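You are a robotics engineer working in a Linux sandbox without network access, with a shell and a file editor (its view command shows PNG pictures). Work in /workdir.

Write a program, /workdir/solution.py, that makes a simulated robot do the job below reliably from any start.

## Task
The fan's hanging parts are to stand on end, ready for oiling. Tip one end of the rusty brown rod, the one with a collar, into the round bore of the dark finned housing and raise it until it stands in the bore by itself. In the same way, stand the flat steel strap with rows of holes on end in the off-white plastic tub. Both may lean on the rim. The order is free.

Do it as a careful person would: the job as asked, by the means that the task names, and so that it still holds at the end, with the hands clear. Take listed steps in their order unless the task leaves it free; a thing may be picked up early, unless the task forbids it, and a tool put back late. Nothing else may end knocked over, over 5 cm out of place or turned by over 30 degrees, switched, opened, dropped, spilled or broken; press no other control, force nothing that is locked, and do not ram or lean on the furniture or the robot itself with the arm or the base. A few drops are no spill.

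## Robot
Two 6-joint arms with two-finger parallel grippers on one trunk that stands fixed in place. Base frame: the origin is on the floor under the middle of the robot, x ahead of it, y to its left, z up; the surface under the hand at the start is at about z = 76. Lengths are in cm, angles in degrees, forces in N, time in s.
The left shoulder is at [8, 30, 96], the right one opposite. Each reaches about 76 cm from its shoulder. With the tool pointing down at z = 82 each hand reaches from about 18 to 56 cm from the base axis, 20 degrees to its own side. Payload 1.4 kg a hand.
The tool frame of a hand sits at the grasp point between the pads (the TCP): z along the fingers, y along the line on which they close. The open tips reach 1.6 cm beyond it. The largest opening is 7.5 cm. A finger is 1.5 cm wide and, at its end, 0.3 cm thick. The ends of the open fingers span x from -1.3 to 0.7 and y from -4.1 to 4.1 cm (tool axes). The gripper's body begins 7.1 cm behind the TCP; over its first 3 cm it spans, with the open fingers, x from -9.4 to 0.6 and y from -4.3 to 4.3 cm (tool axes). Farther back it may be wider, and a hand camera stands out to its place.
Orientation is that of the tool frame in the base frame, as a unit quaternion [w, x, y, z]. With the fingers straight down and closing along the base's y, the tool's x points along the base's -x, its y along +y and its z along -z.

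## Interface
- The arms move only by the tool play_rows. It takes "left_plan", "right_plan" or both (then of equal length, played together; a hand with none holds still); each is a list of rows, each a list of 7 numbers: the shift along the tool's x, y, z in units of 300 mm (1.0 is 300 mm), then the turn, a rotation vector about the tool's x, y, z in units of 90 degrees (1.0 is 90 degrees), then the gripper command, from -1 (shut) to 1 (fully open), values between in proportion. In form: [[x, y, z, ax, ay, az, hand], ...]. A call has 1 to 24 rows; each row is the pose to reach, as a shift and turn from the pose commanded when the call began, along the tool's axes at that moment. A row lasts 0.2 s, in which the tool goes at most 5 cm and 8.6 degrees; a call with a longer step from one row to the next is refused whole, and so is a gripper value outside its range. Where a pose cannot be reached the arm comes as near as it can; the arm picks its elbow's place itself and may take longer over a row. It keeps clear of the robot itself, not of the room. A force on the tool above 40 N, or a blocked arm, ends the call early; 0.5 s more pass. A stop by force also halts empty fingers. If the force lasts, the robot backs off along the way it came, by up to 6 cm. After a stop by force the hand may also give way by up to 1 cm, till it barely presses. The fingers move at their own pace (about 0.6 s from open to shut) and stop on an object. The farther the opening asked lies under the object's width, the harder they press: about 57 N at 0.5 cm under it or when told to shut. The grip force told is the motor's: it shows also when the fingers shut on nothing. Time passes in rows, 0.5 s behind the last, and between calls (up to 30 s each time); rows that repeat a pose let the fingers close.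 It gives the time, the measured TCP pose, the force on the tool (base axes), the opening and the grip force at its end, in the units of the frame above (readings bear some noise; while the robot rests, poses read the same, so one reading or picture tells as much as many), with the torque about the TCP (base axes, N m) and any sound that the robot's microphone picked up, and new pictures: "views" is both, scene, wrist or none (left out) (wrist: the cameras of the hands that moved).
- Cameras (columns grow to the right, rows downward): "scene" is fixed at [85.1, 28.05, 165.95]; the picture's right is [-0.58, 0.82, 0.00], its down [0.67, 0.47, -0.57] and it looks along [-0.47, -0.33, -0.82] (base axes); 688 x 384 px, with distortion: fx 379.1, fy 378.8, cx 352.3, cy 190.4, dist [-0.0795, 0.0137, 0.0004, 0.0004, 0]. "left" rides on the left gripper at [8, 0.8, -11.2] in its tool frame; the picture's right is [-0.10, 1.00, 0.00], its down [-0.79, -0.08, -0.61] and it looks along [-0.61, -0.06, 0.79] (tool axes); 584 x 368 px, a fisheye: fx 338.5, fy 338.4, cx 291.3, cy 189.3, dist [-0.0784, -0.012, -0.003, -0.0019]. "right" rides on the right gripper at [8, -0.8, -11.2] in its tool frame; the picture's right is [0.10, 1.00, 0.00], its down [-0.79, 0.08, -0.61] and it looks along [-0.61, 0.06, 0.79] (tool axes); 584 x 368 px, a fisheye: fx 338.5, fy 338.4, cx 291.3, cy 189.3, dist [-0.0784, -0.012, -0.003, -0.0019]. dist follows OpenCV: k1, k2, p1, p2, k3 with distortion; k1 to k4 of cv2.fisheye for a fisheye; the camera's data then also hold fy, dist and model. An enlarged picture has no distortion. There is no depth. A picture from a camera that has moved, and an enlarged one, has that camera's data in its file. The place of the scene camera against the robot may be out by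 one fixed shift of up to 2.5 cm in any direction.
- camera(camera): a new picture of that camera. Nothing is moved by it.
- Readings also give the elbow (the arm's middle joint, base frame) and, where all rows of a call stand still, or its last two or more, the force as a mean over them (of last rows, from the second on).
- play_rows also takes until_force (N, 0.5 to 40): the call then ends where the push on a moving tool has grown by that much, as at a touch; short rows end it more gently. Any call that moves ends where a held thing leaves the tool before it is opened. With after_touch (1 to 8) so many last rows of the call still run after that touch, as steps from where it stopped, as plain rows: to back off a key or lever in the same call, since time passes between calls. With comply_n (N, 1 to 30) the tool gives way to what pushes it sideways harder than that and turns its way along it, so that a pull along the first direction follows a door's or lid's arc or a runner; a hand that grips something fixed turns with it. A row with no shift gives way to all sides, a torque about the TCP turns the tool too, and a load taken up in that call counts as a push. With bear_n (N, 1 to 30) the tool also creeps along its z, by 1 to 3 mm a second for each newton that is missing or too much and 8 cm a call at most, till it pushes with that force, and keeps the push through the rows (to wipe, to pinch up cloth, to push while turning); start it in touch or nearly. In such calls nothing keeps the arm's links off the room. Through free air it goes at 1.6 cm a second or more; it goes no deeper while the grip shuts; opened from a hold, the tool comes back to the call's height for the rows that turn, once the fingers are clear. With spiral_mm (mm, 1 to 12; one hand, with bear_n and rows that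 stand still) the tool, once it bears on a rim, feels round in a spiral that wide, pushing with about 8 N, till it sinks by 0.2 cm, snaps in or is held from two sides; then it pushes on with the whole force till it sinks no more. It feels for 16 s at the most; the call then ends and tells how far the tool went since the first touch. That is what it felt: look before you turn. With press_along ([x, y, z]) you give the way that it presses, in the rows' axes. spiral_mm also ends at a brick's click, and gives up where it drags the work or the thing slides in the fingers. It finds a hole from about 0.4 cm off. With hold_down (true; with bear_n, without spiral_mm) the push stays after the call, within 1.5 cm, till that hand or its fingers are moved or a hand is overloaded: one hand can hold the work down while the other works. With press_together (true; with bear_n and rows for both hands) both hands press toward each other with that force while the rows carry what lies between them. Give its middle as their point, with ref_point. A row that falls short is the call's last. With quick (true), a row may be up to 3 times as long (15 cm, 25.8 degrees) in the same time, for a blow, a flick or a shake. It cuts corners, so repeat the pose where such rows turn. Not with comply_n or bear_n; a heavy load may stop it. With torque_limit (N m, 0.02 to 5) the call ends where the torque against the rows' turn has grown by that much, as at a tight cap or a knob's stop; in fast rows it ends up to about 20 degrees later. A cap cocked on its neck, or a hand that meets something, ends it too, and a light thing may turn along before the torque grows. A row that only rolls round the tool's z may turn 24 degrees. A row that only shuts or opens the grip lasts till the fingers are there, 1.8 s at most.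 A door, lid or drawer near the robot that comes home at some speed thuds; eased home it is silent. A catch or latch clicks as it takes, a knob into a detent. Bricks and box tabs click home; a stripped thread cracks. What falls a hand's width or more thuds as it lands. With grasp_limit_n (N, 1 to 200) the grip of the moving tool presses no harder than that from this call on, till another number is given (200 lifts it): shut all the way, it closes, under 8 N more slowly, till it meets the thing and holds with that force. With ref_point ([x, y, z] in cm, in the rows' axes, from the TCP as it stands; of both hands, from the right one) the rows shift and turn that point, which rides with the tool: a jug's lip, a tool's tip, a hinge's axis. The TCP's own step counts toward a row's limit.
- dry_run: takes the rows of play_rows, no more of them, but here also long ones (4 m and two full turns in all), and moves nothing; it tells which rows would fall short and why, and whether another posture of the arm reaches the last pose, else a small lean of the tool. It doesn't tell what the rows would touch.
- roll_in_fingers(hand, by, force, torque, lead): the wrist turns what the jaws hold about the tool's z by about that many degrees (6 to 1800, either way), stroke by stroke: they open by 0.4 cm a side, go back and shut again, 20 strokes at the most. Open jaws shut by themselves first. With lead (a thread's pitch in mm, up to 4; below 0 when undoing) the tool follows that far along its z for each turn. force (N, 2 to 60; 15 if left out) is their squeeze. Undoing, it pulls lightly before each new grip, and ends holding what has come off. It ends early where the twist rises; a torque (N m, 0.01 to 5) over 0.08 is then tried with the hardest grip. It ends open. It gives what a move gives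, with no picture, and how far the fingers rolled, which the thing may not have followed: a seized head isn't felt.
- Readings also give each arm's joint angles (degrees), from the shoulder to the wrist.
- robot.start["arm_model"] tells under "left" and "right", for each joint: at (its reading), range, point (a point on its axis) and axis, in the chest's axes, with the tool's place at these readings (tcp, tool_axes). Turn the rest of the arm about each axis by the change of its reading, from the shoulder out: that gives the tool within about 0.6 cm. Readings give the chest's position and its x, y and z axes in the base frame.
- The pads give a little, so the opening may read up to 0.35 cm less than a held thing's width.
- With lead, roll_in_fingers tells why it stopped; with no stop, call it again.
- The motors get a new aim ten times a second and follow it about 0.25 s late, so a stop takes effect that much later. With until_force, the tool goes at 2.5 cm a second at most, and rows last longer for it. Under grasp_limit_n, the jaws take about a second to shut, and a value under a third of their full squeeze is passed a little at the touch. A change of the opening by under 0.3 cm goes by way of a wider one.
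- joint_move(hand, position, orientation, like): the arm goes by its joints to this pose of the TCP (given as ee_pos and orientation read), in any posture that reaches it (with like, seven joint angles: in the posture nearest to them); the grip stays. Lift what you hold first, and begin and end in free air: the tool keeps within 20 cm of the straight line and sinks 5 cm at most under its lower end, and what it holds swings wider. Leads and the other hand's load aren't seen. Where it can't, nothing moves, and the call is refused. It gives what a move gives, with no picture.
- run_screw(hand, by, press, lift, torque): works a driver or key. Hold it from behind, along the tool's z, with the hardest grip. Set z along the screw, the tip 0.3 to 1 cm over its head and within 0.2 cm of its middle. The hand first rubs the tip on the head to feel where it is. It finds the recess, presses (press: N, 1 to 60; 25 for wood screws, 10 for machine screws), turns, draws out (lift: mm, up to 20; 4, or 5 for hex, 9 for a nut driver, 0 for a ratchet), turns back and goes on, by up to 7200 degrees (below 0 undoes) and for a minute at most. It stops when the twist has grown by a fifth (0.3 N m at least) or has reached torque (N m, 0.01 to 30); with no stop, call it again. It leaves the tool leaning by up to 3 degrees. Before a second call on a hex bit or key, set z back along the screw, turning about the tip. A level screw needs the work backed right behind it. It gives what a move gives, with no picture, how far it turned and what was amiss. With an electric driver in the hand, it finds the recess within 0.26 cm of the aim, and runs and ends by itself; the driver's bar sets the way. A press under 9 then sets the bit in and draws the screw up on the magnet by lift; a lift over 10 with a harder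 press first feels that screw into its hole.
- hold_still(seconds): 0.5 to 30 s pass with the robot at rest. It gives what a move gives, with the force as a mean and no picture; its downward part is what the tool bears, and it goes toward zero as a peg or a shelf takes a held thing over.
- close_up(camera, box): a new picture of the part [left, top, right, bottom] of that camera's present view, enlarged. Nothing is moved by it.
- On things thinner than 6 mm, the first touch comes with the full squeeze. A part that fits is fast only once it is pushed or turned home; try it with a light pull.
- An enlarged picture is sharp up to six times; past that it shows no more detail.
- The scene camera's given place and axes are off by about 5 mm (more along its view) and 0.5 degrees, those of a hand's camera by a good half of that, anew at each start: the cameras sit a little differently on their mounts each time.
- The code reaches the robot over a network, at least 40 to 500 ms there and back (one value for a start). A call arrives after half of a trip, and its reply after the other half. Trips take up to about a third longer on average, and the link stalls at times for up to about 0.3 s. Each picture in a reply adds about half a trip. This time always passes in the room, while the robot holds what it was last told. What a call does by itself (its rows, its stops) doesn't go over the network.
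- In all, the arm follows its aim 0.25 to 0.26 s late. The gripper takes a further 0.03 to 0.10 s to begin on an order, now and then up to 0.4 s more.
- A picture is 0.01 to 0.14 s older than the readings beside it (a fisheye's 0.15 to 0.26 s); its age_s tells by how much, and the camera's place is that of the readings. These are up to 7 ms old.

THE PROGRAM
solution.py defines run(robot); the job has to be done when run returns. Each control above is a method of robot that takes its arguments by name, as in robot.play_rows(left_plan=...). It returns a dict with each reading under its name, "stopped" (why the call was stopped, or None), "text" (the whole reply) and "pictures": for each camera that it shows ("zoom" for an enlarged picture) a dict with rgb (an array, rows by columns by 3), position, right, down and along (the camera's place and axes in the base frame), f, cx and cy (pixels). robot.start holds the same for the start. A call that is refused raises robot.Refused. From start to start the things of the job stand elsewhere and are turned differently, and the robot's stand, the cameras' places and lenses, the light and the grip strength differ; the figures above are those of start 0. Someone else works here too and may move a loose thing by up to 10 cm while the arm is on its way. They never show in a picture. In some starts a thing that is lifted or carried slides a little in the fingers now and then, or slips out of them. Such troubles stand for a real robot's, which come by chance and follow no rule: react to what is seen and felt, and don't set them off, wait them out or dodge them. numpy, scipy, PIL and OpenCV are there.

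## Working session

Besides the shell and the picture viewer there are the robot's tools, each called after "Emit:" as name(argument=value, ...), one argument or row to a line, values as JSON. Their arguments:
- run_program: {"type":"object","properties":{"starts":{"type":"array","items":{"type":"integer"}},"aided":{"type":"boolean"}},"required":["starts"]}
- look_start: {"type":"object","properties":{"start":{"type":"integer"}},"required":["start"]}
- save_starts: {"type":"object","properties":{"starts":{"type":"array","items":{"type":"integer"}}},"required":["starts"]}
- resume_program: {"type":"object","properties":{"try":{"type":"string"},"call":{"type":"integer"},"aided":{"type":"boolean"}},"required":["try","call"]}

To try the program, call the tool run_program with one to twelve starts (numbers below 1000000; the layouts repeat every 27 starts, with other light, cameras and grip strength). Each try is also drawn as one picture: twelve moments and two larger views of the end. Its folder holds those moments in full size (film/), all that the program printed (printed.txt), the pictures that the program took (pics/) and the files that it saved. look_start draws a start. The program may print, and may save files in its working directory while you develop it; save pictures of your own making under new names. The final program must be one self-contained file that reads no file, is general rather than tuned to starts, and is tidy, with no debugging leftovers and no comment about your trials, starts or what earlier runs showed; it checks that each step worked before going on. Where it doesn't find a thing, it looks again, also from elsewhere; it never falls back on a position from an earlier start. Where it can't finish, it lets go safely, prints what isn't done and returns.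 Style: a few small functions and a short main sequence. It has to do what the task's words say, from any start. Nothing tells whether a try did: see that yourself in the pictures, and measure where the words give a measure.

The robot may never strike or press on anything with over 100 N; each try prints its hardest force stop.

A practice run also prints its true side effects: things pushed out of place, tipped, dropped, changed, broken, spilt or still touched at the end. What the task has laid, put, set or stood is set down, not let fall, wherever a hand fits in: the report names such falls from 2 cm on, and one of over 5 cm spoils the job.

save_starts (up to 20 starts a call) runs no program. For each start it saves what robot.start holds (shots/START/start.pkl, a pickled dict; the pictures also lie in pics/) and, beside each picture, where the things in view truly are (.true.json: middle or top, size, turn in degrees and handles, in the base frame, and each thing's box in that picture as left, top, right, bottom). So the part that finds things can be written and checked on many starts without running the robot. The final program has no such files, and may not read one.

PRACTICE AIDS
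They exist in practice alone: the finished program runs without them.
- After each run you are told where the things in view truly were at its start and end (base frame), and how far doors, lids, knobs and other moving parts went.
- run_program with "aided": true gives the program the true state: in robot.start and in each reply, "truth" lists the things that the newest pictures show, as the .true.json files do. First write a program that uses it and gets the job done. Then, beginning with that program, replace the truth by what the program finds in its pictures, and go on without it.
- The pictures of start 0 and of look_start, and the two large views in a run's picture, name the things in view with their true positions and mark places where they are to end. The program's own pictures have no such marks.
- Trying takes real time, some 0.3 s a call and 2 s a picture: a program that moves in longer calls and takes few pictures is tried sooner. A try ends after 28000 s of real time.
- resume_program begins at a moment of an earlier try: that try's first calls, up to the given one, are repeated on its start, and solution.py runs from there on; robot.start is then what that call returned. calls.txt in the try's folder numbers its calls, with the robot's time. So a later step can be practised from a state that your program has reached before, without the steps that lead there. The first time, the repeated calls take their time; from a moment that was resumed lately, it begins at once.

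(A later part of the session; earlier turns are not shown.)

Emit:
run_program(
  starts=[219,220,221,222,223,224,225,226,227,228,229,230],
)

```text
start 219: the program ran to its end; ended at 257 s after 169 calls; force stops 0; side effects: none; picture: runs/062_start219/film.png
truly, at the start (base frame, cm): short rusty down-rod middle [35.2, 11.1, 77.5], turned -36.0 degrees; bore of the finned housing top [49.9, 59.0, 75.9], turned 135.0 degrees; slotted strap middle [15.1, 49.1, 76.2], turned 117.0 degrees; plastic tub middle [51.6, 18.1, 80.3], turned -134.0 degrees; parts tray middle [38.9, 31.8, 77.2], turned 135.0 degrees; slot insulating paper middle [53.9, 45.1, 76.0]; leather wallet middle [63.0, 40.0, 77.4], turned 121.0 degrees; finned motor housing middle [51.4, 60.6, 82.7], turned 135.0 degrees; thin screwdriver middle [31.5, 63.4, 76.6], turned -98.0 degrees; oil can middle [77.5, -13.1, 85.3], turned 155.0 degrees; burnt fan stator middle [79.9, 34.6, 83.7], turned 155.0 degrees; burnt fan bottom cover middle [79.9, 34.6, 77.8], turned 155.0 degrees; hexagonal pot middle [26.7, 71.3, 78.0], turned 141.0 degrees
truly, at the end (base frame, cm): short rusty down-rod middle [48.4, 63.1, 91.1], turned 109.0 degrees; slotted strap middle [56.0, 17.8, 83.3], turned 80.0 degrees; plastic tub middle [52.0, 18.2, 80.3], turned -135.0 degrees; grey fan top cover middle [2.5, 69.3, 83.3], turned 175.0 degrees; combination pliers middle [13.2, 71.7, 76.7], turned -99.0 degrees; combination pliers handle middle [15.0, 72.6, 76.7], turned to 0.0 degrees (shut 0.0, open 32.0); hexagonal pot middle [26.7, 71.3, 78.0], turned 141.0 degrees; short screwdriver middle [19.3, 76.1, 77.0], turned -83.0 degrees; thin screwdriver middle [31.5, 63.4, 76.6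], turned -98.0 degrees
truly, parts that move: combination pliers handle turns from 0 (shut) to 32 (open) degrees: 0 at the start, 0 to 0 on the way, 0 at the end
Done: the strap in the tub.
Done: the rod in the housing.

start 220: the program ran to its end; ended at 436 s after 222 calls; force stops 0; side effects: none; picture: runs/062_start220/film.png
truly, at the start (base frame, cm): short rusty down-rod middle [32.8, -25.1, 77.5], turned -69.0 degrees; slotted strap middle [51.4, 21.4, 76.2], turned -178.0 degrees; plastic tub middle [49.8, -32.2, 80.3], turned -65.0 degrees; grey fan top cover middle [50.8, 42.2, 83.3], turned 130.0 degrees; grey fan stator middle [50.8, 42.2, 85.3], turned 130.0 degrees; grey fan bottom cover middle [50.8, 42.2, 79.4], turned 130.0 degrees; notebook middle [54.0, 45.9, 76.8], turned 50.0 degrees; combination pliers middle [60.1, 36.4, 76.7], turned -144.0 degrees; parts tray middle [50.0, -10.0, 77.2], turned 90.0 degrees; combination pliers handle middle [62.0, 35.7, 76.7], turned to 0.0 degrees (shut 0.0, open 32.0); hexagonal pot middle [69.3, 26.5, 78.0], turned 96.0 degrees; short screwdriver middle [67.4, 35.2, 77.0], turned -128.0 degrees; pin punch middle [66.0, 45.0, 76.4], turned -137.0 degrees; rewound fan stator middle [60.0, -55.0, 83.7], turned 160.0 degrees; rewound fan bottom cover middle [60.0, -55.0, 77.8], turned 160.0 degrees; thin screwdriver middle [67.1, 17.6, 76.6], turned -143.0 degrees
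truly, at the end (base frame, cm): short rusty down-rod middle [73.3, -0.5, 91.0], turned -155.0 degrees; slotted strap middle [47.2, -28.0, 83.4], turned -147.0 degrees; plastic tub middle [49.3, -31.5, 80.3], turned -63.0 degrees; oil can middle [45.5, -69.0, 85.3], turned 110.0 degrees
truly, parts that move: combination pliers handle turns from 0 (shut) to 32 (open) degrees: 0 at the start, 0 to 0 on the way, 0 at the end; tare key slides from 0 (shut) to 2 (open) mm: -0 at the start, -0 to -0 on the way, -0 at the end
Done: the strap in the tub.
Done: the rod in the housing.

start 221: the program ran to its end; ended at 638 s after 317 calls; force stops 0; side effects: none; picture: runs/062_start221/film.png
truly, at the start (base frame, cm): short rusty down-rod middle [24.2, 8.7, 77.4], turned 142.0 degrees; bore of the finned housing top [77.0, 11.5, 75.9], turned 90.0 degrees; slotted strap middle [43.4, 28.8, 76.2], turned 24.0 degrees; plastic tub middle [43.3, -23.3, 80.3], turned -32.0 degrees; grey fan top cover middle [50.8, 52.2, 83.3], turned 130.0 degrees; grey fan stator middle [50.8, 52.2, 85.3], turned 130.0 degrees; grey fan bottom cover middle [50.8, 52.2, 79.4], turned 130.0 degrees; rewound fan stator middle [60.0, -45.0, 83.7], turned 160.0 degrees; rewound fan bottom cover middle [60.0, -45.0, 77.8], turned 160.0 degrees; oil can middle [45.5, -59.0, 85.3], turned 110.0 degrees; combination pliers handle middle [62.0, 45.7, 76.7], turned to 0.0 degrees (shut 0.0, open 32.0); combination pliers middle [60.1, 46.4, 76.7], turned -144.0 degrees; notebook middle [54.0, 55.9, 76.8], turned 50.0 degrees; thin screwdriver middle [67.1, 27.6, 76.6], turned -143.0 degrees; hexagonal pot middle [69.3, 36.5, 78.0], turned 96.0 degrees; parts tray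 middle [50.0, 0.0, 77.2], turned 90.0 degrees
truly, at the end (base frame, cm): short rusty down-rod middle [73.0, 12.3, 91.2], turned 157.0 degrees; bore of the finned housing top [77.0, 11.5, 75.9], turned 90.0 degrees; slotted strap middle [45.8, -26.4, 83.3], turned 34.0 degrees; plastic tub middle [43.4, -23.4, 80.3], turned -32.0 degrees; oil can middle [45.5, -59.0, 85.3], turned 110.0 degrees
truly, parts that move: combination pliers handle turns from 0 (shut) to 32 (open) degrees: 0 at the start, 0 to 0 on the way, 0 at the end; tare key slides from 0 (shut) to 2 (open) mm: -0 at the start, -0 to -0 on the way, -0 at the end
stopped in row 6 (left hand): the held thing left the tool; the commanded pose is now the measured one
the left hand does not hold the rod
stopped in row 1 (left hand): the held thing left the tool; the commanded pose is now the measured one
Done: the strap in the tub.
Done: the rod in the housing.

start 222: the program ran to its end; ended at 251 s after 145 calls; force stops 0; side effects: none; picture: runs/062_start222/film.png
truly, at the start (base frame, cm): short rusty down-rod middle [28.8, 35.7, 77.5], turned 104.0 degrees; bore of the finned housing top [77.0, 11.5, 75.9], turned 90.0 degrees; slotted strap middle [40.8, 21.6, 76.2], turned 166.0 degrees; plastic tub middle [44.0, -23.8, 80.3], turned -9.0 degrees; grey fan top cover middle [50.8, 52.2, 83.3], turned 130.0 degrees; grey fan stator middle [50.8, 52.2, 85.3], turned 130.0 degrees; grey fan bottom cover middle [50.8, 52.2, 79.4], turned 130.0 degrees; rewound fan stator middle [60.0, -45.0, 83.7], turned 160.0 degrees; rewound fan bottom cover middle [60.0, -45.0, 77.8], turned 160.0 degrees; oil can middle [45.5, -59.0, 85.3], turned 110.0 degrees; combination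 pliers handle middle [62.0, 45.7, 76.7], turned to 0.0 degrees (shut 0.0, open 32.0); combination pliers middle [60.1, 46.4, 76.7], turned -144.0 degrees; notebook middle [54.0, 55.9, 76.8], turned 50.0 degrees; thin screwdriver middle [67.1, 27.6, 76.6], turned -143.0 degrees; hexagonal pot middle [69.3, 36.5, 78.0], turned 96.0 degrees; parts tray middle [50.0, 0.0, 77.2], turned 90.0 degrees
truly, at the end (base frame, cm): short rusty down-rod middle [72.8, 12.0, 91.0], turned -180.0 degrees; bore of the finned housing top [77.0, 11.5, 75.9], turned 90.0 degrees; slotted strap middle [46.8, -27.2, 83.3], turned 37.0 degrees; plastic tub middle [44.3, -24.0, 80.3], turned -10.0 degrees; oil can middle [45.5, -59.0, 85.3], turned 110.0 degrees
truly, parts that move: combination pliers handle turns from 0 (shut) to 32 (open) degrees: 0 at the start, 0 to 0 on the way, 0 at the end; tare key slides from 0 (shut) to 2 (open) mm: -0 at the start, -0 to -0 on the way, -0 at the end
Done: the strap in the tub.
Done: the rod in the housing.

start 223: the program ran to its end; ended at 289 s after 168 calls; force stops 0; side effects: none; picture: runs/062_start223/film.png
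truly, at the start (base frame, cm): short rusty down-rod middle [32.3, -9.7, 77.5], turned 85.0 degrees; bore of the finned housing top [52.0, -64.0, 75.9], turned 45.0 degrees; slotted strap middle [41.0, -45.5, 76.2], turned -116.0 degrees; plastic tub middle [6.0, -62.7, 80.3], turned 107.0 degrees; grey fan top cover middle [62.2, -16.7, 83.3], turned 85.0 degrees; grey fan stator middle [62.2, -16.7, 85.3], turned 85.0 degrees; grey fan bottom cover middle [62.2, -16.7, 79.4], turned 85.0 degrees; thin screwdriver middle [56.4, -45.6, 76.6], turned 172.0 degrees; combination pliers handle middle [65.5, -29.1, 76.7], turned to 0.0 degrees (shut 0.0, open 32.0); combination pliers middle [64.7, -27.4, 76.7], turned 171.0 degrees; hexagonal pot middle [64.2, -40.9, 78.0], turned 51.0 degrees; parts tray middle [24.7, -53.0, 77.2], turned 45.0 degrees; notebook middle [67.1, -16.3, 76.8], turned 5.0 degrees; short screwdriver middle [69.0, -33.4, 77.0], turned -173.0 degrees; finned motor housing middle [53.5, -65.5, 82.7], turned 45.0 degrees; pin punch middle [74.9, -25.4, 76.4], turned 178.0 degrees
truly, at the end (base frame, cm): short rusty down-rod middle [52.9, -59.8, 91.1], turned 105.0 degrees; slotted strap middle [2.9, -66.0, 83.4], turned -48.0 degrees; plastic tub middle [5.9, -63.3, 80.3], turned 106.0 degrees; parts tray middle [24.7, -53.0, 77.2], turned 45.0 degrees; slot insulating paper middle [38.0, -68.0, 76.0]; leather wallet middle [32.9, -77.1, 77.4], turned 31.0 degrees
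truly, parts that move: combination pliers handle turns from 0 (shut) to 32 (open) degrees: 0 at the start, 0 to 0 on the way, 0 at the end; tare key slides from 0 (shut) to 2 (open) mm: -0 at the start, -0 to -0 on the way, -0 at the end
Done: the strap in the tub.
Done: the rod in the housing.

start 224: the program ran to its end; ended at 571 s after 318 calls; force stops 0; side effects: none; picture: runs/062_start224/film.png
truly, at the start (base frame, cm): short rusty down-rod middle [55.2, -20.5, 77.4], turned -101.0 degrees; bore of the finned housing top [78.1, 30.8, 75.9], turned 135.0 degrees; slotted strap middle [44.8, 15.5, 76.2], turned 162.0 degrees; plastic tub middle [80.3, -10.0, 80.3], turned 130.0 degrees; grey fan top cover middle [30.8, 41.0, 83.3], turned 175.0 degrees; grey fan stator middle [30.8, 41.0, 85.3], turned 175.0 degrees; grey fan bottom cover middle [30.8, 41.0, 79.4], turned 175.0 degrees; combination pliers middle [41.5, 43.4, 76.7], turned -99.0 degrees; combination pliers handle middle [43.3, 44.3, 76.7], turned to 0.0 degrees (shut 0.0, open 32.0); notebook middle [30.5, 45.9, 76.8], turned 95.0 degrees; hexagonal pot middle [55.0, 43.0, 78.0], turned 141.0 degrees; short screwdriver middle [47.6, 47.8, 77.0], turned -83.0 degrees; thin screwdriver middle [59.7, 35.1, 76.6], turned -98.0 degrees; pin punch middle [39.6, 53.7, 76.4], turned -92.0 degrees; old capacitor middle [34.5, 61.4, 77.0], turned 107.0 degrees; steel scale pan middle [25.7, 60.5, 81.6], turned 135.0 degrees
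truly, at the end (base frame, cm): short rusty down-rod middle [74.1, 29.8, 91.2], turned -174.0 degrees; bore of the finned housing top [78.1, 30.8, 75.9], turned 135.0 degrees; slotted strap middle [76.1, -10.1, 83.2], turned -90.0 degrees; plastic tub middle [80.1, -10.1, 80.3], turned 129.0 degrees; wire scale middle [19.0, 57.9, 77.7], turned 115.0 degrees; steel scale pan middle [25.7, 60.5, 81.6], turned 135.0 degrees; fan canopy middle [14.3, 68.4, 78.5], turned 135.0 degrees; grey fan top cover middle [30.8, 41.0, 83.3], turned 175.0 degrees; bunch of burnt copper wire middle [29.2, 72.1, 87.9], turned -135.0 degrees; grey fan stator middle [30.8, 41.0, 85.3], turned 175.0 degrees; bunch of burnt copper wire middle [26.5, 74.7, 87.9], turned 135.0 degrees; grey fan bottom cover middle [30.8, 41.0, 79.4], turned 175.0 degrees; notebook middle [30.5, 45.9, 76.8], turned 95.0 degrees; winder crank middle [29.2, 75.0, 86.7], turned to 0.0 degrees (shut 0.0, open 360.0); bunch of burnt copper wire middle [31.9, 74.7, 87.9], turned -45.0 degrees; bunch of burnt copper wire middle [29.2, 77.4, 87.9], turned 45.0 degrees
truly, parts that move: combination pliers handle turns from 0 (shut) to 32 (open) degrees: 0 at the start, 0 to 0 on the way, 0 at the end; tare key slides from 0 (shut) to 2 (open) mm: -0 at the start, -0 to -0 on the way, -0 at the end; turn counter turns from 0 (shut) to 360 (open) degrees: 0 at the start, 0 to 0 on the way, 0 at the end; winder crank turns from 0 (shut) to 360 (open) degrees: 0 at the start, 0 to 0 on the way, 0 at the end
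stopped in row 1 (left hand): the held thing left the tool; the commanded pose is now the measured one
the right hand does not get to its goal
stopped in row 2 (right hand): the held thing left the tool; the commanded pose is now the measured one
Done: the strap in the tub.
Done: the rod in the housing.

start 225: the program ran to its end; ended at 257 s after 154 calls; force stops 0; side effects: none; picture: runs/062_start225/film.png
truly, at the start (base frame, cm): short rusty down-rod middle [25.3, -7.1, 77.4], turned 88.0 degrees; bore of the finned housing top [62.6, -46.3, 75.9], turned 45.0 degrees; slotted strap middle [50.8, -14.8, 76.2], turned -104.0 degrees; plastic tub middle [24.1, -55.6, 80.3], turned 74.0 degrees; parts tray middle [35.4, -35.4, 77.2], turned 45.0 degrees; slot insulating paper middle [48.6, -50.3, 76.0]; finned motor housing middle [64.1, -47.9, 82.7], turned 45.0 degrees; leather wallet middle [43.5, -59.4, 77.4], turned 31.0 degrees; thin screwdriver middle [67.0, -27.9, 76.6], turned 172.0 degrees; hexagonal pot middle [74.8, -23.2, 78.0], turned 51.0 degrees; combination pliers handle middle [76.2, -11.5, 76.7], turned to 0.0 degrees (shut 0.0, open 32.0); combination pliers middle [75.3, -9.7, 76.7], turned 171.0 degrees; grey fan top cover middle [72.8, 1.0, 83.3], turned 85.0 degrees; grey fan stator middle [72.8, 1.0, 85.3], turned 85.0 degrees
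truly, at the end (base frame, cm): short rusty down-rod middle [59.1, -48.4, 90.0], turned -160.0 degrees; bore of the finned housing top [62.6, -46.3, 75.9], turned 45.0 degrees; slotted strap middle [25.2, -56.1, 81.6], turned -95.0 degrees; plastic tub middle [23.8, -56.0, 80.3], turned 72.0 degrees; rewound fan stator middle [10.6, -74.2, 83.7], turned 115.0 degrees; rewound fan bottom cover middle [10.6, -74.2, 77.8], turned 115.0 degrees; oil can middle [-9.6, -73.9, 85.3], turned 65.0 degrees; parts tray middle [35.4, -35.4, 77.2], turned 45.0 degrees; leather wallet middle [43.5, -59.4, 77.4], turned 31.0 degrees; burnt fan stator middle [38.2, -76.4, 83.7], turned 65.0 degrees
truly, parts that move: combination pliers handle turns from 0 (shut) to 32 (open) degrees: 0 at the start, 0 to 0 on the way, 0 at the end
Done: the strap in the tub.
Done: the rod in the housing.

start 226: the program ran to its end; ended at 327 s after 168 calls; force stops 0; side effects: none; picture: runs/062_start226/film.png
truly, at the start (base frame, cm): short rusty down-rod middle [31.0, -8.5, 77.5], turned 23.0 degrees; bore of the finned housing top [55.5, -53.4, 75.9], turned 45.0 degrees; slotted strap middle [40.8, -28.2, 76.2], turned -108.0 degrees; plastic tub middle [12.2, -58.3, 80.3], turned -133.0 degrees; parts tray middle [28.3, -42.4, 77.2], turned 45.0 degrees; thin screwdriver middle [59.9, -35.0, 76.6], turned 172.0 degrees; finned motor housing middle [57.0, -54.9, 82.7], turned 45.0 degrees; slot insulating paper middle [41.6, -57.4, 76.0]; hexagonal pot middle [67.7, -30.3, 78.0], turned 51.0 degrees; combination pliers handle middle [69.1, -18.5, 76.7], turned to 0.0 degrees (shut 0.0, open 32.0); combination pliers middle [68.2, -16.8, 76.7],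 turned 171.0 degrees; grey fan top cover middle [65.8, -6.1, 83.3], turned 85.0 degrees; grey fan stator middle [65.8, -6.1, 85.3], turned 85.0 degrees; grey fan bottom cover middle [65.8, -6.1, 79.4], turned 85.0 degrees; leather wallet middle [36.4, -66.5, 77.4], turned 31.0 degrees; short screwdriver middle [72.5, -22.8, 77.0], turned -173.0 degrees
truly, at the end (base frame, cm): short rusty down-rod middle [58.5, -50.5, 91.2], turned 70.0 degrees; bore of the finned housing top [55.5, -53.4, 75.9], turned 45.0 degrees; slotted strap middle [9.6, -61.3, 83.2], turned 140.0 degrees; plastic tub middle [12.2, -58.3, 80.3], turned -133.0 degrees; parts tray middle [28.3, -42.4, 77.2], turned 45.0 degrees; rewound fan stator middle [3.5, -81.3, 83.7], turned 115.0 degrees; rewound fan bottom cover middle [3.5, -81.3, 77.8], turned 115.0 degrees; leather wallet middle [36.4, -66.5, 77.4], turned 31.0 degrees; oil can middle [-16.6, -81.0, 85.3], turned 65.0 degrees; slot insulating paper middle [41.6, -57.4, 76.0]; burnt fan stator middle [31.1, -83.4, 83.7], turned 65.0 degrees
truly, parts that move: combination pliers handle turns from 0 (shut) to 32 (open) degrees: 0 at the start, 0 to 0 on the way, 0 at the end; tare key slides from 0 (shut) to 2 (open) mm: -0 at the start, -0 to -0 on the way, -0 at the end
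Done: the strap in the tub.
Done: the rod in the housing.

start 227: the program ran to its end; ended at 628 s after 331 calls; force stops 0; side effects: none; picture: runs/062_start227/film.png
truly, at the start (base frame, cm): short rusty down-rod middle [20.2, 15.6, 77.4], turned -132.0 degrees; bore of the finned housing top [49.9, 59.0, 75.9], turned 135.0 degrees; slotted strap middle [20.0, 49.9, 76.2], turned 51.0 degrees; plastic tub middle [50.9, 12.4, 80.3], turned -114.0 degrees; parts tray middle [38.9, 31.8, 77.2], turned 135.0 degrees; slot insulating paper middle [53.9, 45.1, 76.0]; leather wallet middle [63.0, 40.0, 77.4], turned 121.0 degrees; finned motor housing middle [51.4, 60.6, 82.7], turned 135.0 degrees; thin screwdriver middle [31.5, 63.4, 76.6], turned -98.0 degrees; oil can middle [77.5, -13.1, 85.3], turned 155.0 degrees; burnt fan stator middle [79.9, 34.6, 83.7], turned 155.0 degrees; burnt fan bottom cover middle [79.9, 34.6, 77.8], turned 155.0 degrees; hexagonal pot middle [26.7, 71.3, 78.0], turned 141.0 degrees
truly, at the end (base frame, cm): short rusty down-rod middle [51.4, 55.2, 91.2], turned -90.0 degrees; slotted strap middle [55.5, 11.9, 83.3], turned 79.0 degrees; plastic tub middle [51.4, 12.5, 80.3], turned -115.0 degrees; grey fan top cover middle [2.5, 69.3, 83.3], turned 175.0 degrees; grey fan stator middle [2.5, 69.3, 85.3], turned 175.0 degrees; grey fan bottom cover middle [2.5, 69.3, 79.4], turned 175.0 degrees; combination pliers middle [13.2, 71.7, 76.7], turned -99.0 degrees; notebook middle [2.2, 74.2, 76.8], turned 95.0 degrees; combination pliers handle middle [15.0, 72.6, 76.7], turned to 0.0 degrees (shut 0.0, open 32.0); hexagonal pot middle [26.7, 71.3, 78.0], turned 141.0 degrees; short screwdriver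 middle [19.3, 76.1, 77.0], turned -83.0 degrees; thin screwdriver middle [31.5, 63.4, 76.6], turned -98.0 degrees; pin punch middle [11.3, 82.0, 76.4], turned -92.0 degrees; steel scale pan middle [-2.5, 88.8, 81.6], turned 135.0 degrees; wire scale middle [-9.3, 86.2, 77.7], turned 115.0 degrees
truly, parts that move: combination pliers handle turns from 0 (shut) to 32 (open) degrees: 0 at the start, 0 to 0 on the way, 0 at the end
stopped in row 6 (left hand): the held thing left the tool; the commanded pose is now the measured one
stopped in row 6 (left hand): the held thing left the tool; the commanded pose is now the measured one
Done: the strap in the tub.
Done: the rod in the housing.

start 228: the program ran to its end; ended at 313 s after 182 calls; force stops 0; side effects: none; picture: runs/062_start228/film.png
truly, at the start (base frame, cm): short rusty down-rod middle [21.9, -1.7, 77.5], turned -90.0 degrees; bore of the finned housing top [77.0, 11.5, 75.9], turned 90.0 degrees; slotted strap middle [50.8, 27.2, 76.2], turned -169.0 degrees; plastic tub middle [48.0, -21.4, 80.3], turned 125.0 degrees; grey fan top cover middle [50.8, 52.2, 83.3], turned 130.0 degrees; grey fan stator middle [50.8, 52.2, 85.3], turned 130.0 degrees; rewound fan stator middle [60.0, -45.0, 83.7], turned 160.0 degrees; grey fan bottom cover middle [50.8, 52.2, 79.4], turned 130.0 degrees; rewound fan bottom cover middle [60.0, -45.0, 77.8], turned 160.0 degrees; oil can middle [45.5, -59.0, 85.3], turned 110.0 degrees; combination pliers handle middle [62.0, 45.7, 76.7], turned to 0.0 degrees (shut 0.0, open 32.0); combination pliers middle [60.1, 46.4, 76.7], turned -144.0 degrees; thin screwdriver middle [67.1, 27.6, 76.6], turned -143.0 degrees; notebook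 middle [54.0, 55.9, 76.8], turned 50.0 degrees; hexagonal pot middle [69.3, 36.5, 78.0], turned 96.0 degrees; parts tray middle [50.0, 0.0, 77.2], turned 90.0 degrees
truly, at the end (base frame, cm): short rusty down-rod middle [72.8, 11.8, 91.1], turned 169.0 degrees; slotted strap middle [51.1, -24.4, 83.3], turned -132.0 degrees; plastic tub middle [48.2, -21.6, 80.3], turned 125.0 degrees; oil can middle [45.5, -59.0, 85.3], turned 110.0 degrees
truly, parts that move: combination pliers handle turns from 0 (shut) to 32 (open) degrees: 0 at the start, 0 to 0 on the way, 0 at the end
Done: the strap in the tub.
Done: the rod in the housing.

start 229: the program ran to its end; ended at 280 s after 180 calls; force stops 0; side effects: none; picture: runs/062_start229/film.png
truly, at the start (base frame, cm): short rusty down-rod middle [30.0, -11.8, 77.5], turned 49.0 degrees; bore of the finned housing top [59.0, -49.9, 75.9], turned 45.0 degrees; slotted strap middle [45.4, -16.4, 76.2], turned 68.0 degrees; plastic tub middle [14.1, -50.9, 80.3], turned 86.0 degrees; parts tray middle [31.8, -38.9, 77.2], turned 45.0 degrees; slot insulating paper middle [45.1, -53.9, 76.0]; thin screwdriver middle [63.4, -31.5, 76.6], turned 172.0 degrees; finned motor housing middle [60.6, -51.4, 82.7], turned 45.0 degrees; hexagonal pot middle [71.3, -26.7, 78.0], turned 51.0 degrees; leather wallet middle [40.0, -63.0, 77.4], turned 31.0 degrees; combination pliers handle middle [72.6, -15.0, 76.7], turned to 0.0 degrees (shut 0.0, open 32.0); combination pliers middle [71.7, -13.2, 76.7], turned 171.0 degrees; grey fan top cover middle [69.3, -2.5, 83.3], turned 85.0 degrees; grey fan stator middle [69.3, -2.5, 85.3], turned 85.0 degrees; grey fan bottom cover middle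 [69.3, -2.5, 79.4], turned 85.0 degrees; short screwdriver middle [76.1, -19.3, 77.0], turned -173.0 degrees
truly, at the end (base frame, cm): short rusty down-rod middle [55.0, -50.6, 90.1], turned 174.0 degrees; bore of the finned housing top [59.0, -49.9, 75.9], turned 45.0 degrees; slotted strap middle [12.1, -54.6, 83.2], turned -33.0 degrees; plastic tub middle [14.3, -51.2, 80.3], turned 82.0 degrees; rewound fan stator middle [7.1, -77.8, 83.7], turned 115.0 degrees; rewound fan bottom cover middle [7.1, -77.8, 77.8], turned 115.0 degrees; oil can middle [-13.1, -77.5, 85.3], turned 65.0 degrees; parts tray middle [31.8, -38.9, 77.2], turned 45.0 degrees; leather wallet middle [40.0, -63.0, 77.4], turned 31.0 degrees; burnt fan stator middle [34.6, -79.9, 83.7], turned 65.0 degrees
truly, parts that move: combination pliers handle turns from 0 (shut) to 32 (open) degrees: 0 at the start, 0 to 0 on the way, 0 at the end
Done: the strap in the tub.
Done: the rod in the housing.

start 230: the program ran to its end; ended at 253 s after 170 calls; force stops 0; side effects: none; picture: runs/062_start230/film.png
truly, at the start (base frame, cm): short rusty down-rod middle [23.9, 8.4, 77.5], turned -64.0 degrees; bore of the finned housing top [53.4, 55.5, 75.9], turned 135.0 degrees; slotted strap middle [28.6, 44.1, 76.2], turned -69.0 degrees; plastic tub middle [62.3, 20.2, 80.3], turned 135.0 degrees; parts tray middle [42.4, 28.3, 77.2], turned 135.0 degrees; slot insulating paper middle [57.4, 41.6, 76.0]; leather wallet middle [66.5, 36.4, 77.4], turned 121.0 degrees; finned motor housing middle [54.9, 57.0, 82.7], turned 135.0 degrees; thin screwdriver middle [35.0, 59.9, 76.6], turned -98.0 degrees; hexagonal pot middle [30.3, 67.7, 78.0], turned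 141.0 degrees; oil can middle [81.0, -16.6, 85.3], turned 155.0 degrees; burnt fan stator middle [83.4, 31.1, 83.7], turned 155.0 degrees
truly, at the end (base frame, cm): short rusty down-rod middle [54.3, 51.5, 91.2], turned -95.0 degrees; slotted strap middle [66.5, 22.4, 83.3], turned -60.0 degrees; plastic tub middle [63.0, 20.2, 80.3], turned 133.0 degrees; grey fan top cover middle [6.1, 65.8, 83.3], turned 175.0 degrees; grey fan stator middle [6.1, 65.8, 85.3], turned 175.0 degrees; grey fan bottom cover middle [6.1, 65.8, 79.4], turned 175.0 degrees; notebook middle [5.7, 70.6, 76.8], turned 95.0 degrees; combination pliers middle [16.8, 68.2, 76.7], turned -99.0 degrees; combination pliers handle middle [18.5, 69.1, 76.7], turned to 0.0 degrees (shut 0.0, open 32.0); hexagonal pot middle [30.3, 67.7, 78.0], turned 141.0 degrees; short screwdriver middle [22.8, 72.5, 77.0], turned -83.0 degrees; pin punch middle [14.8, 78.5, 76.4], turned -92.0 degrees; thin screwdriver middle [35.0, 59.9, 76.6], turned -98.0 degrees; steel scale pan middle [1.0, 85.3, 81.6], turned 135.0 degrees; wire scale middle [-5.7, 82.6, 77.7], turned 115.0 degrees; old capacitor middle [9.7, 86.2, 77.0], turned 107.0 degrees
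truly, parts that move: combination pliers handle turns from 0 (shut) to 32 (open) degrees: 0 at the start, 0 to 0 on the way, 0 at the end
Done: the strap in the tub.
Done: the rod in the housing.
```

View /workdir/runs/062_start225/film.png

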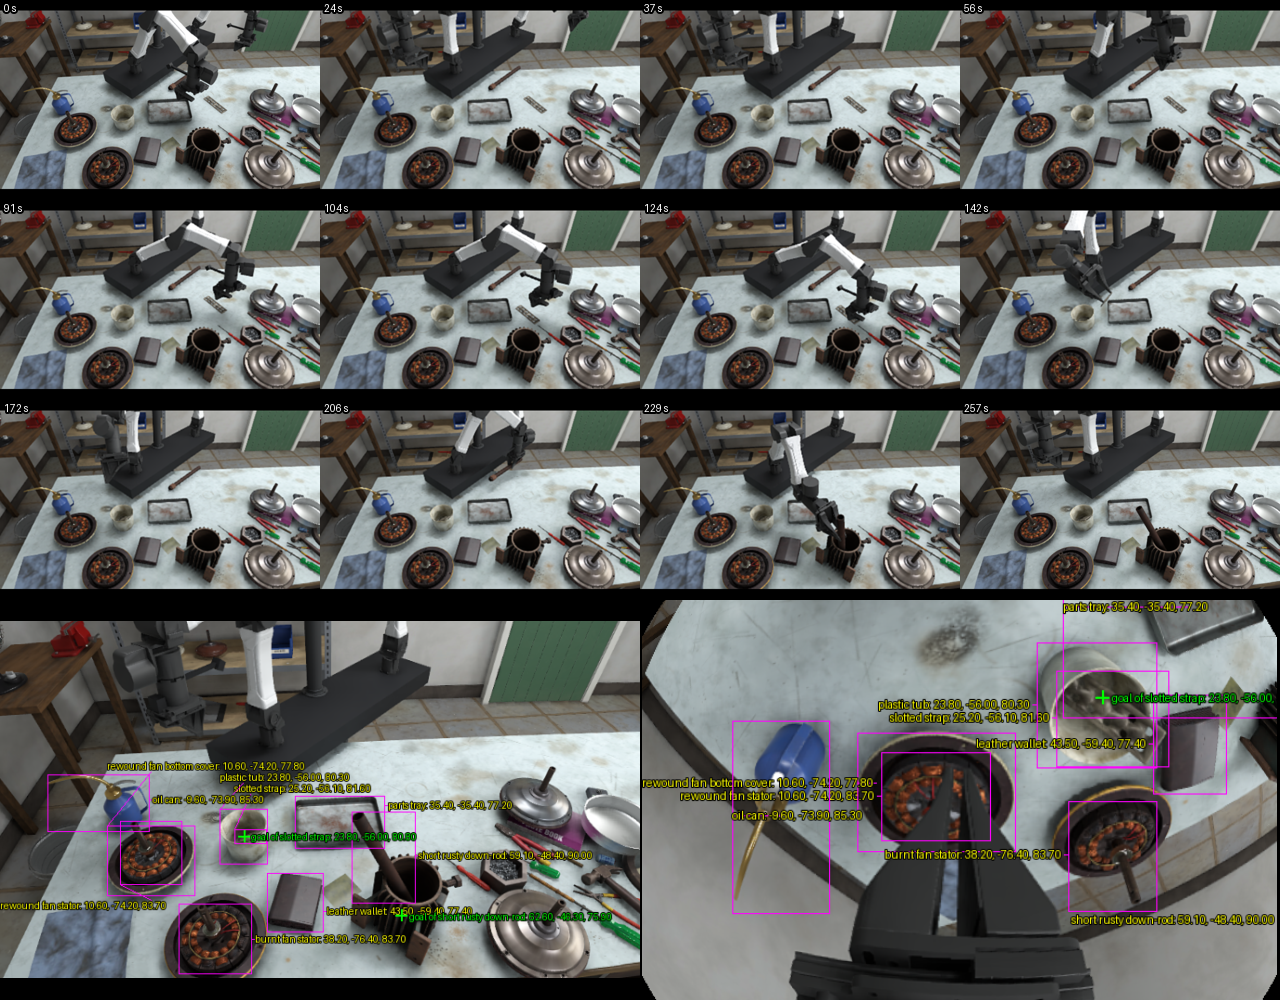

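View /workdir/runs/062_start220/film.png

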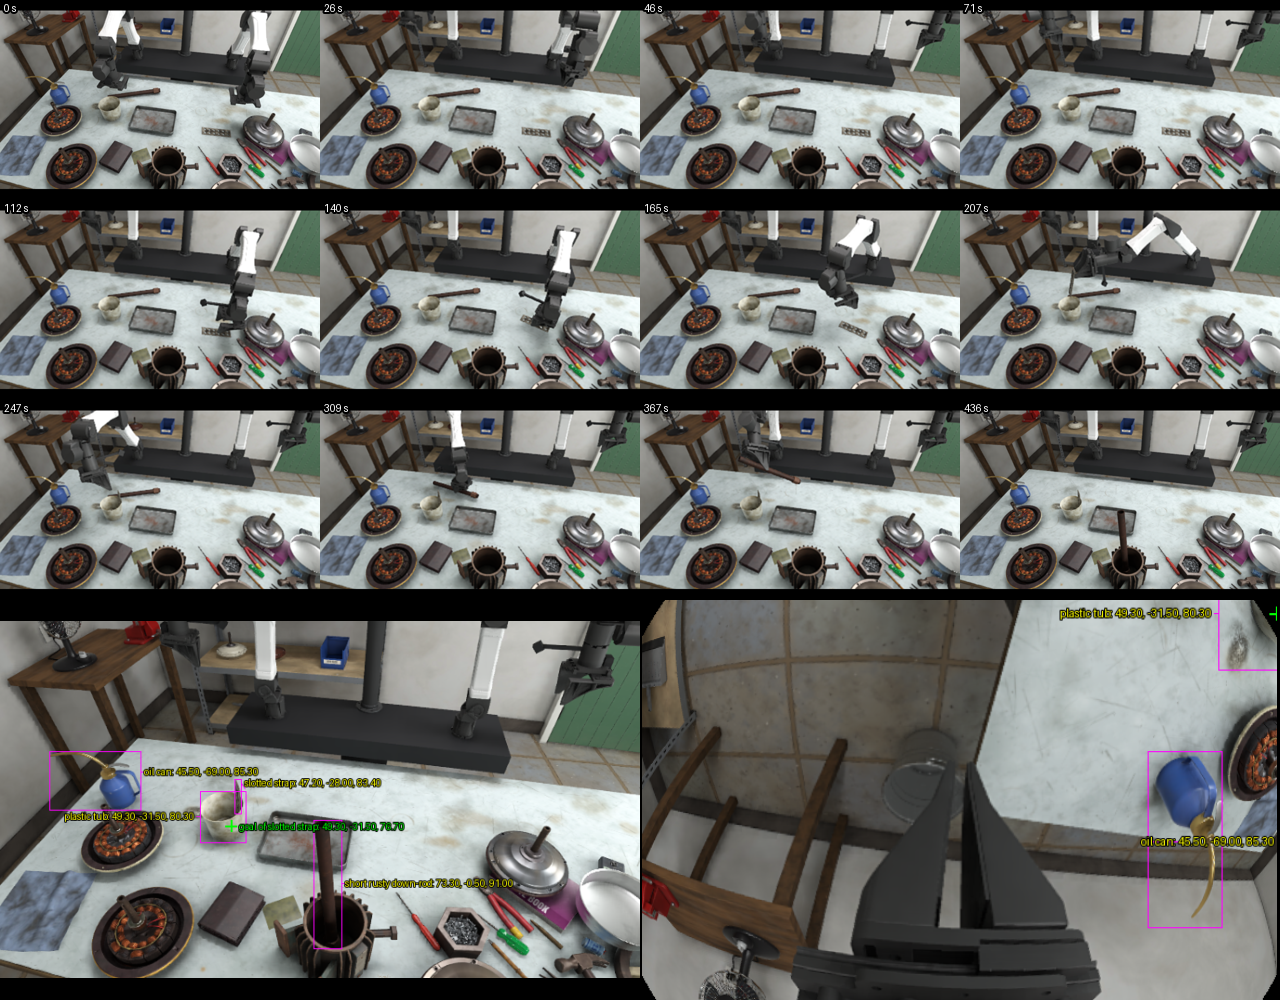

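View /workdir/runs/062_start224/film.png

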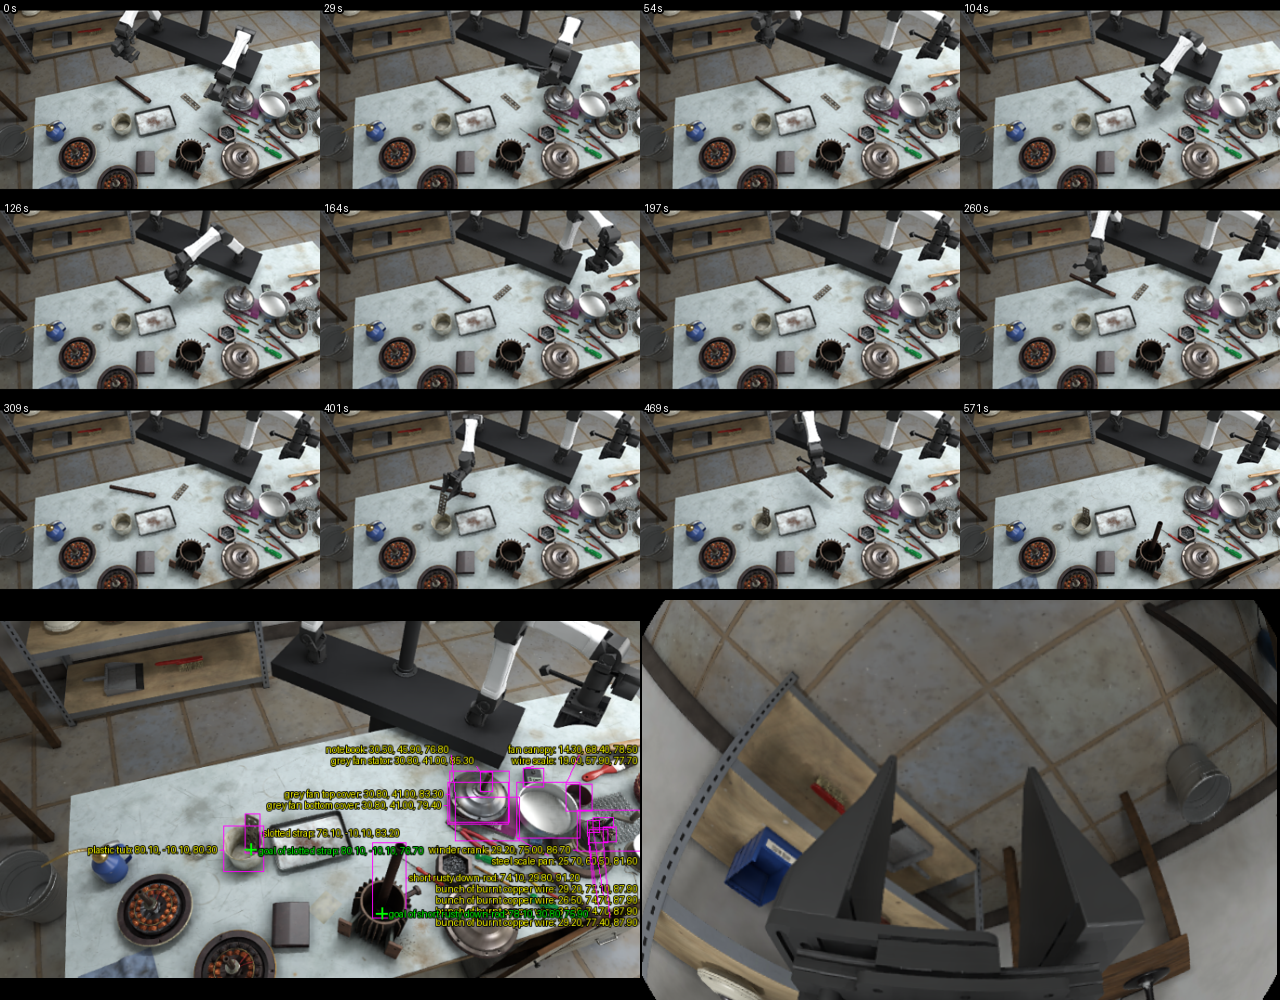

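```bash
cd /workdir; cmp solution.py runs/062_start219/solution.py && echo same
```

```text
same
```

```bash
cd /workdir; cp solution.py dev/solution_v13_clean.py
```

```text
(no output)
```

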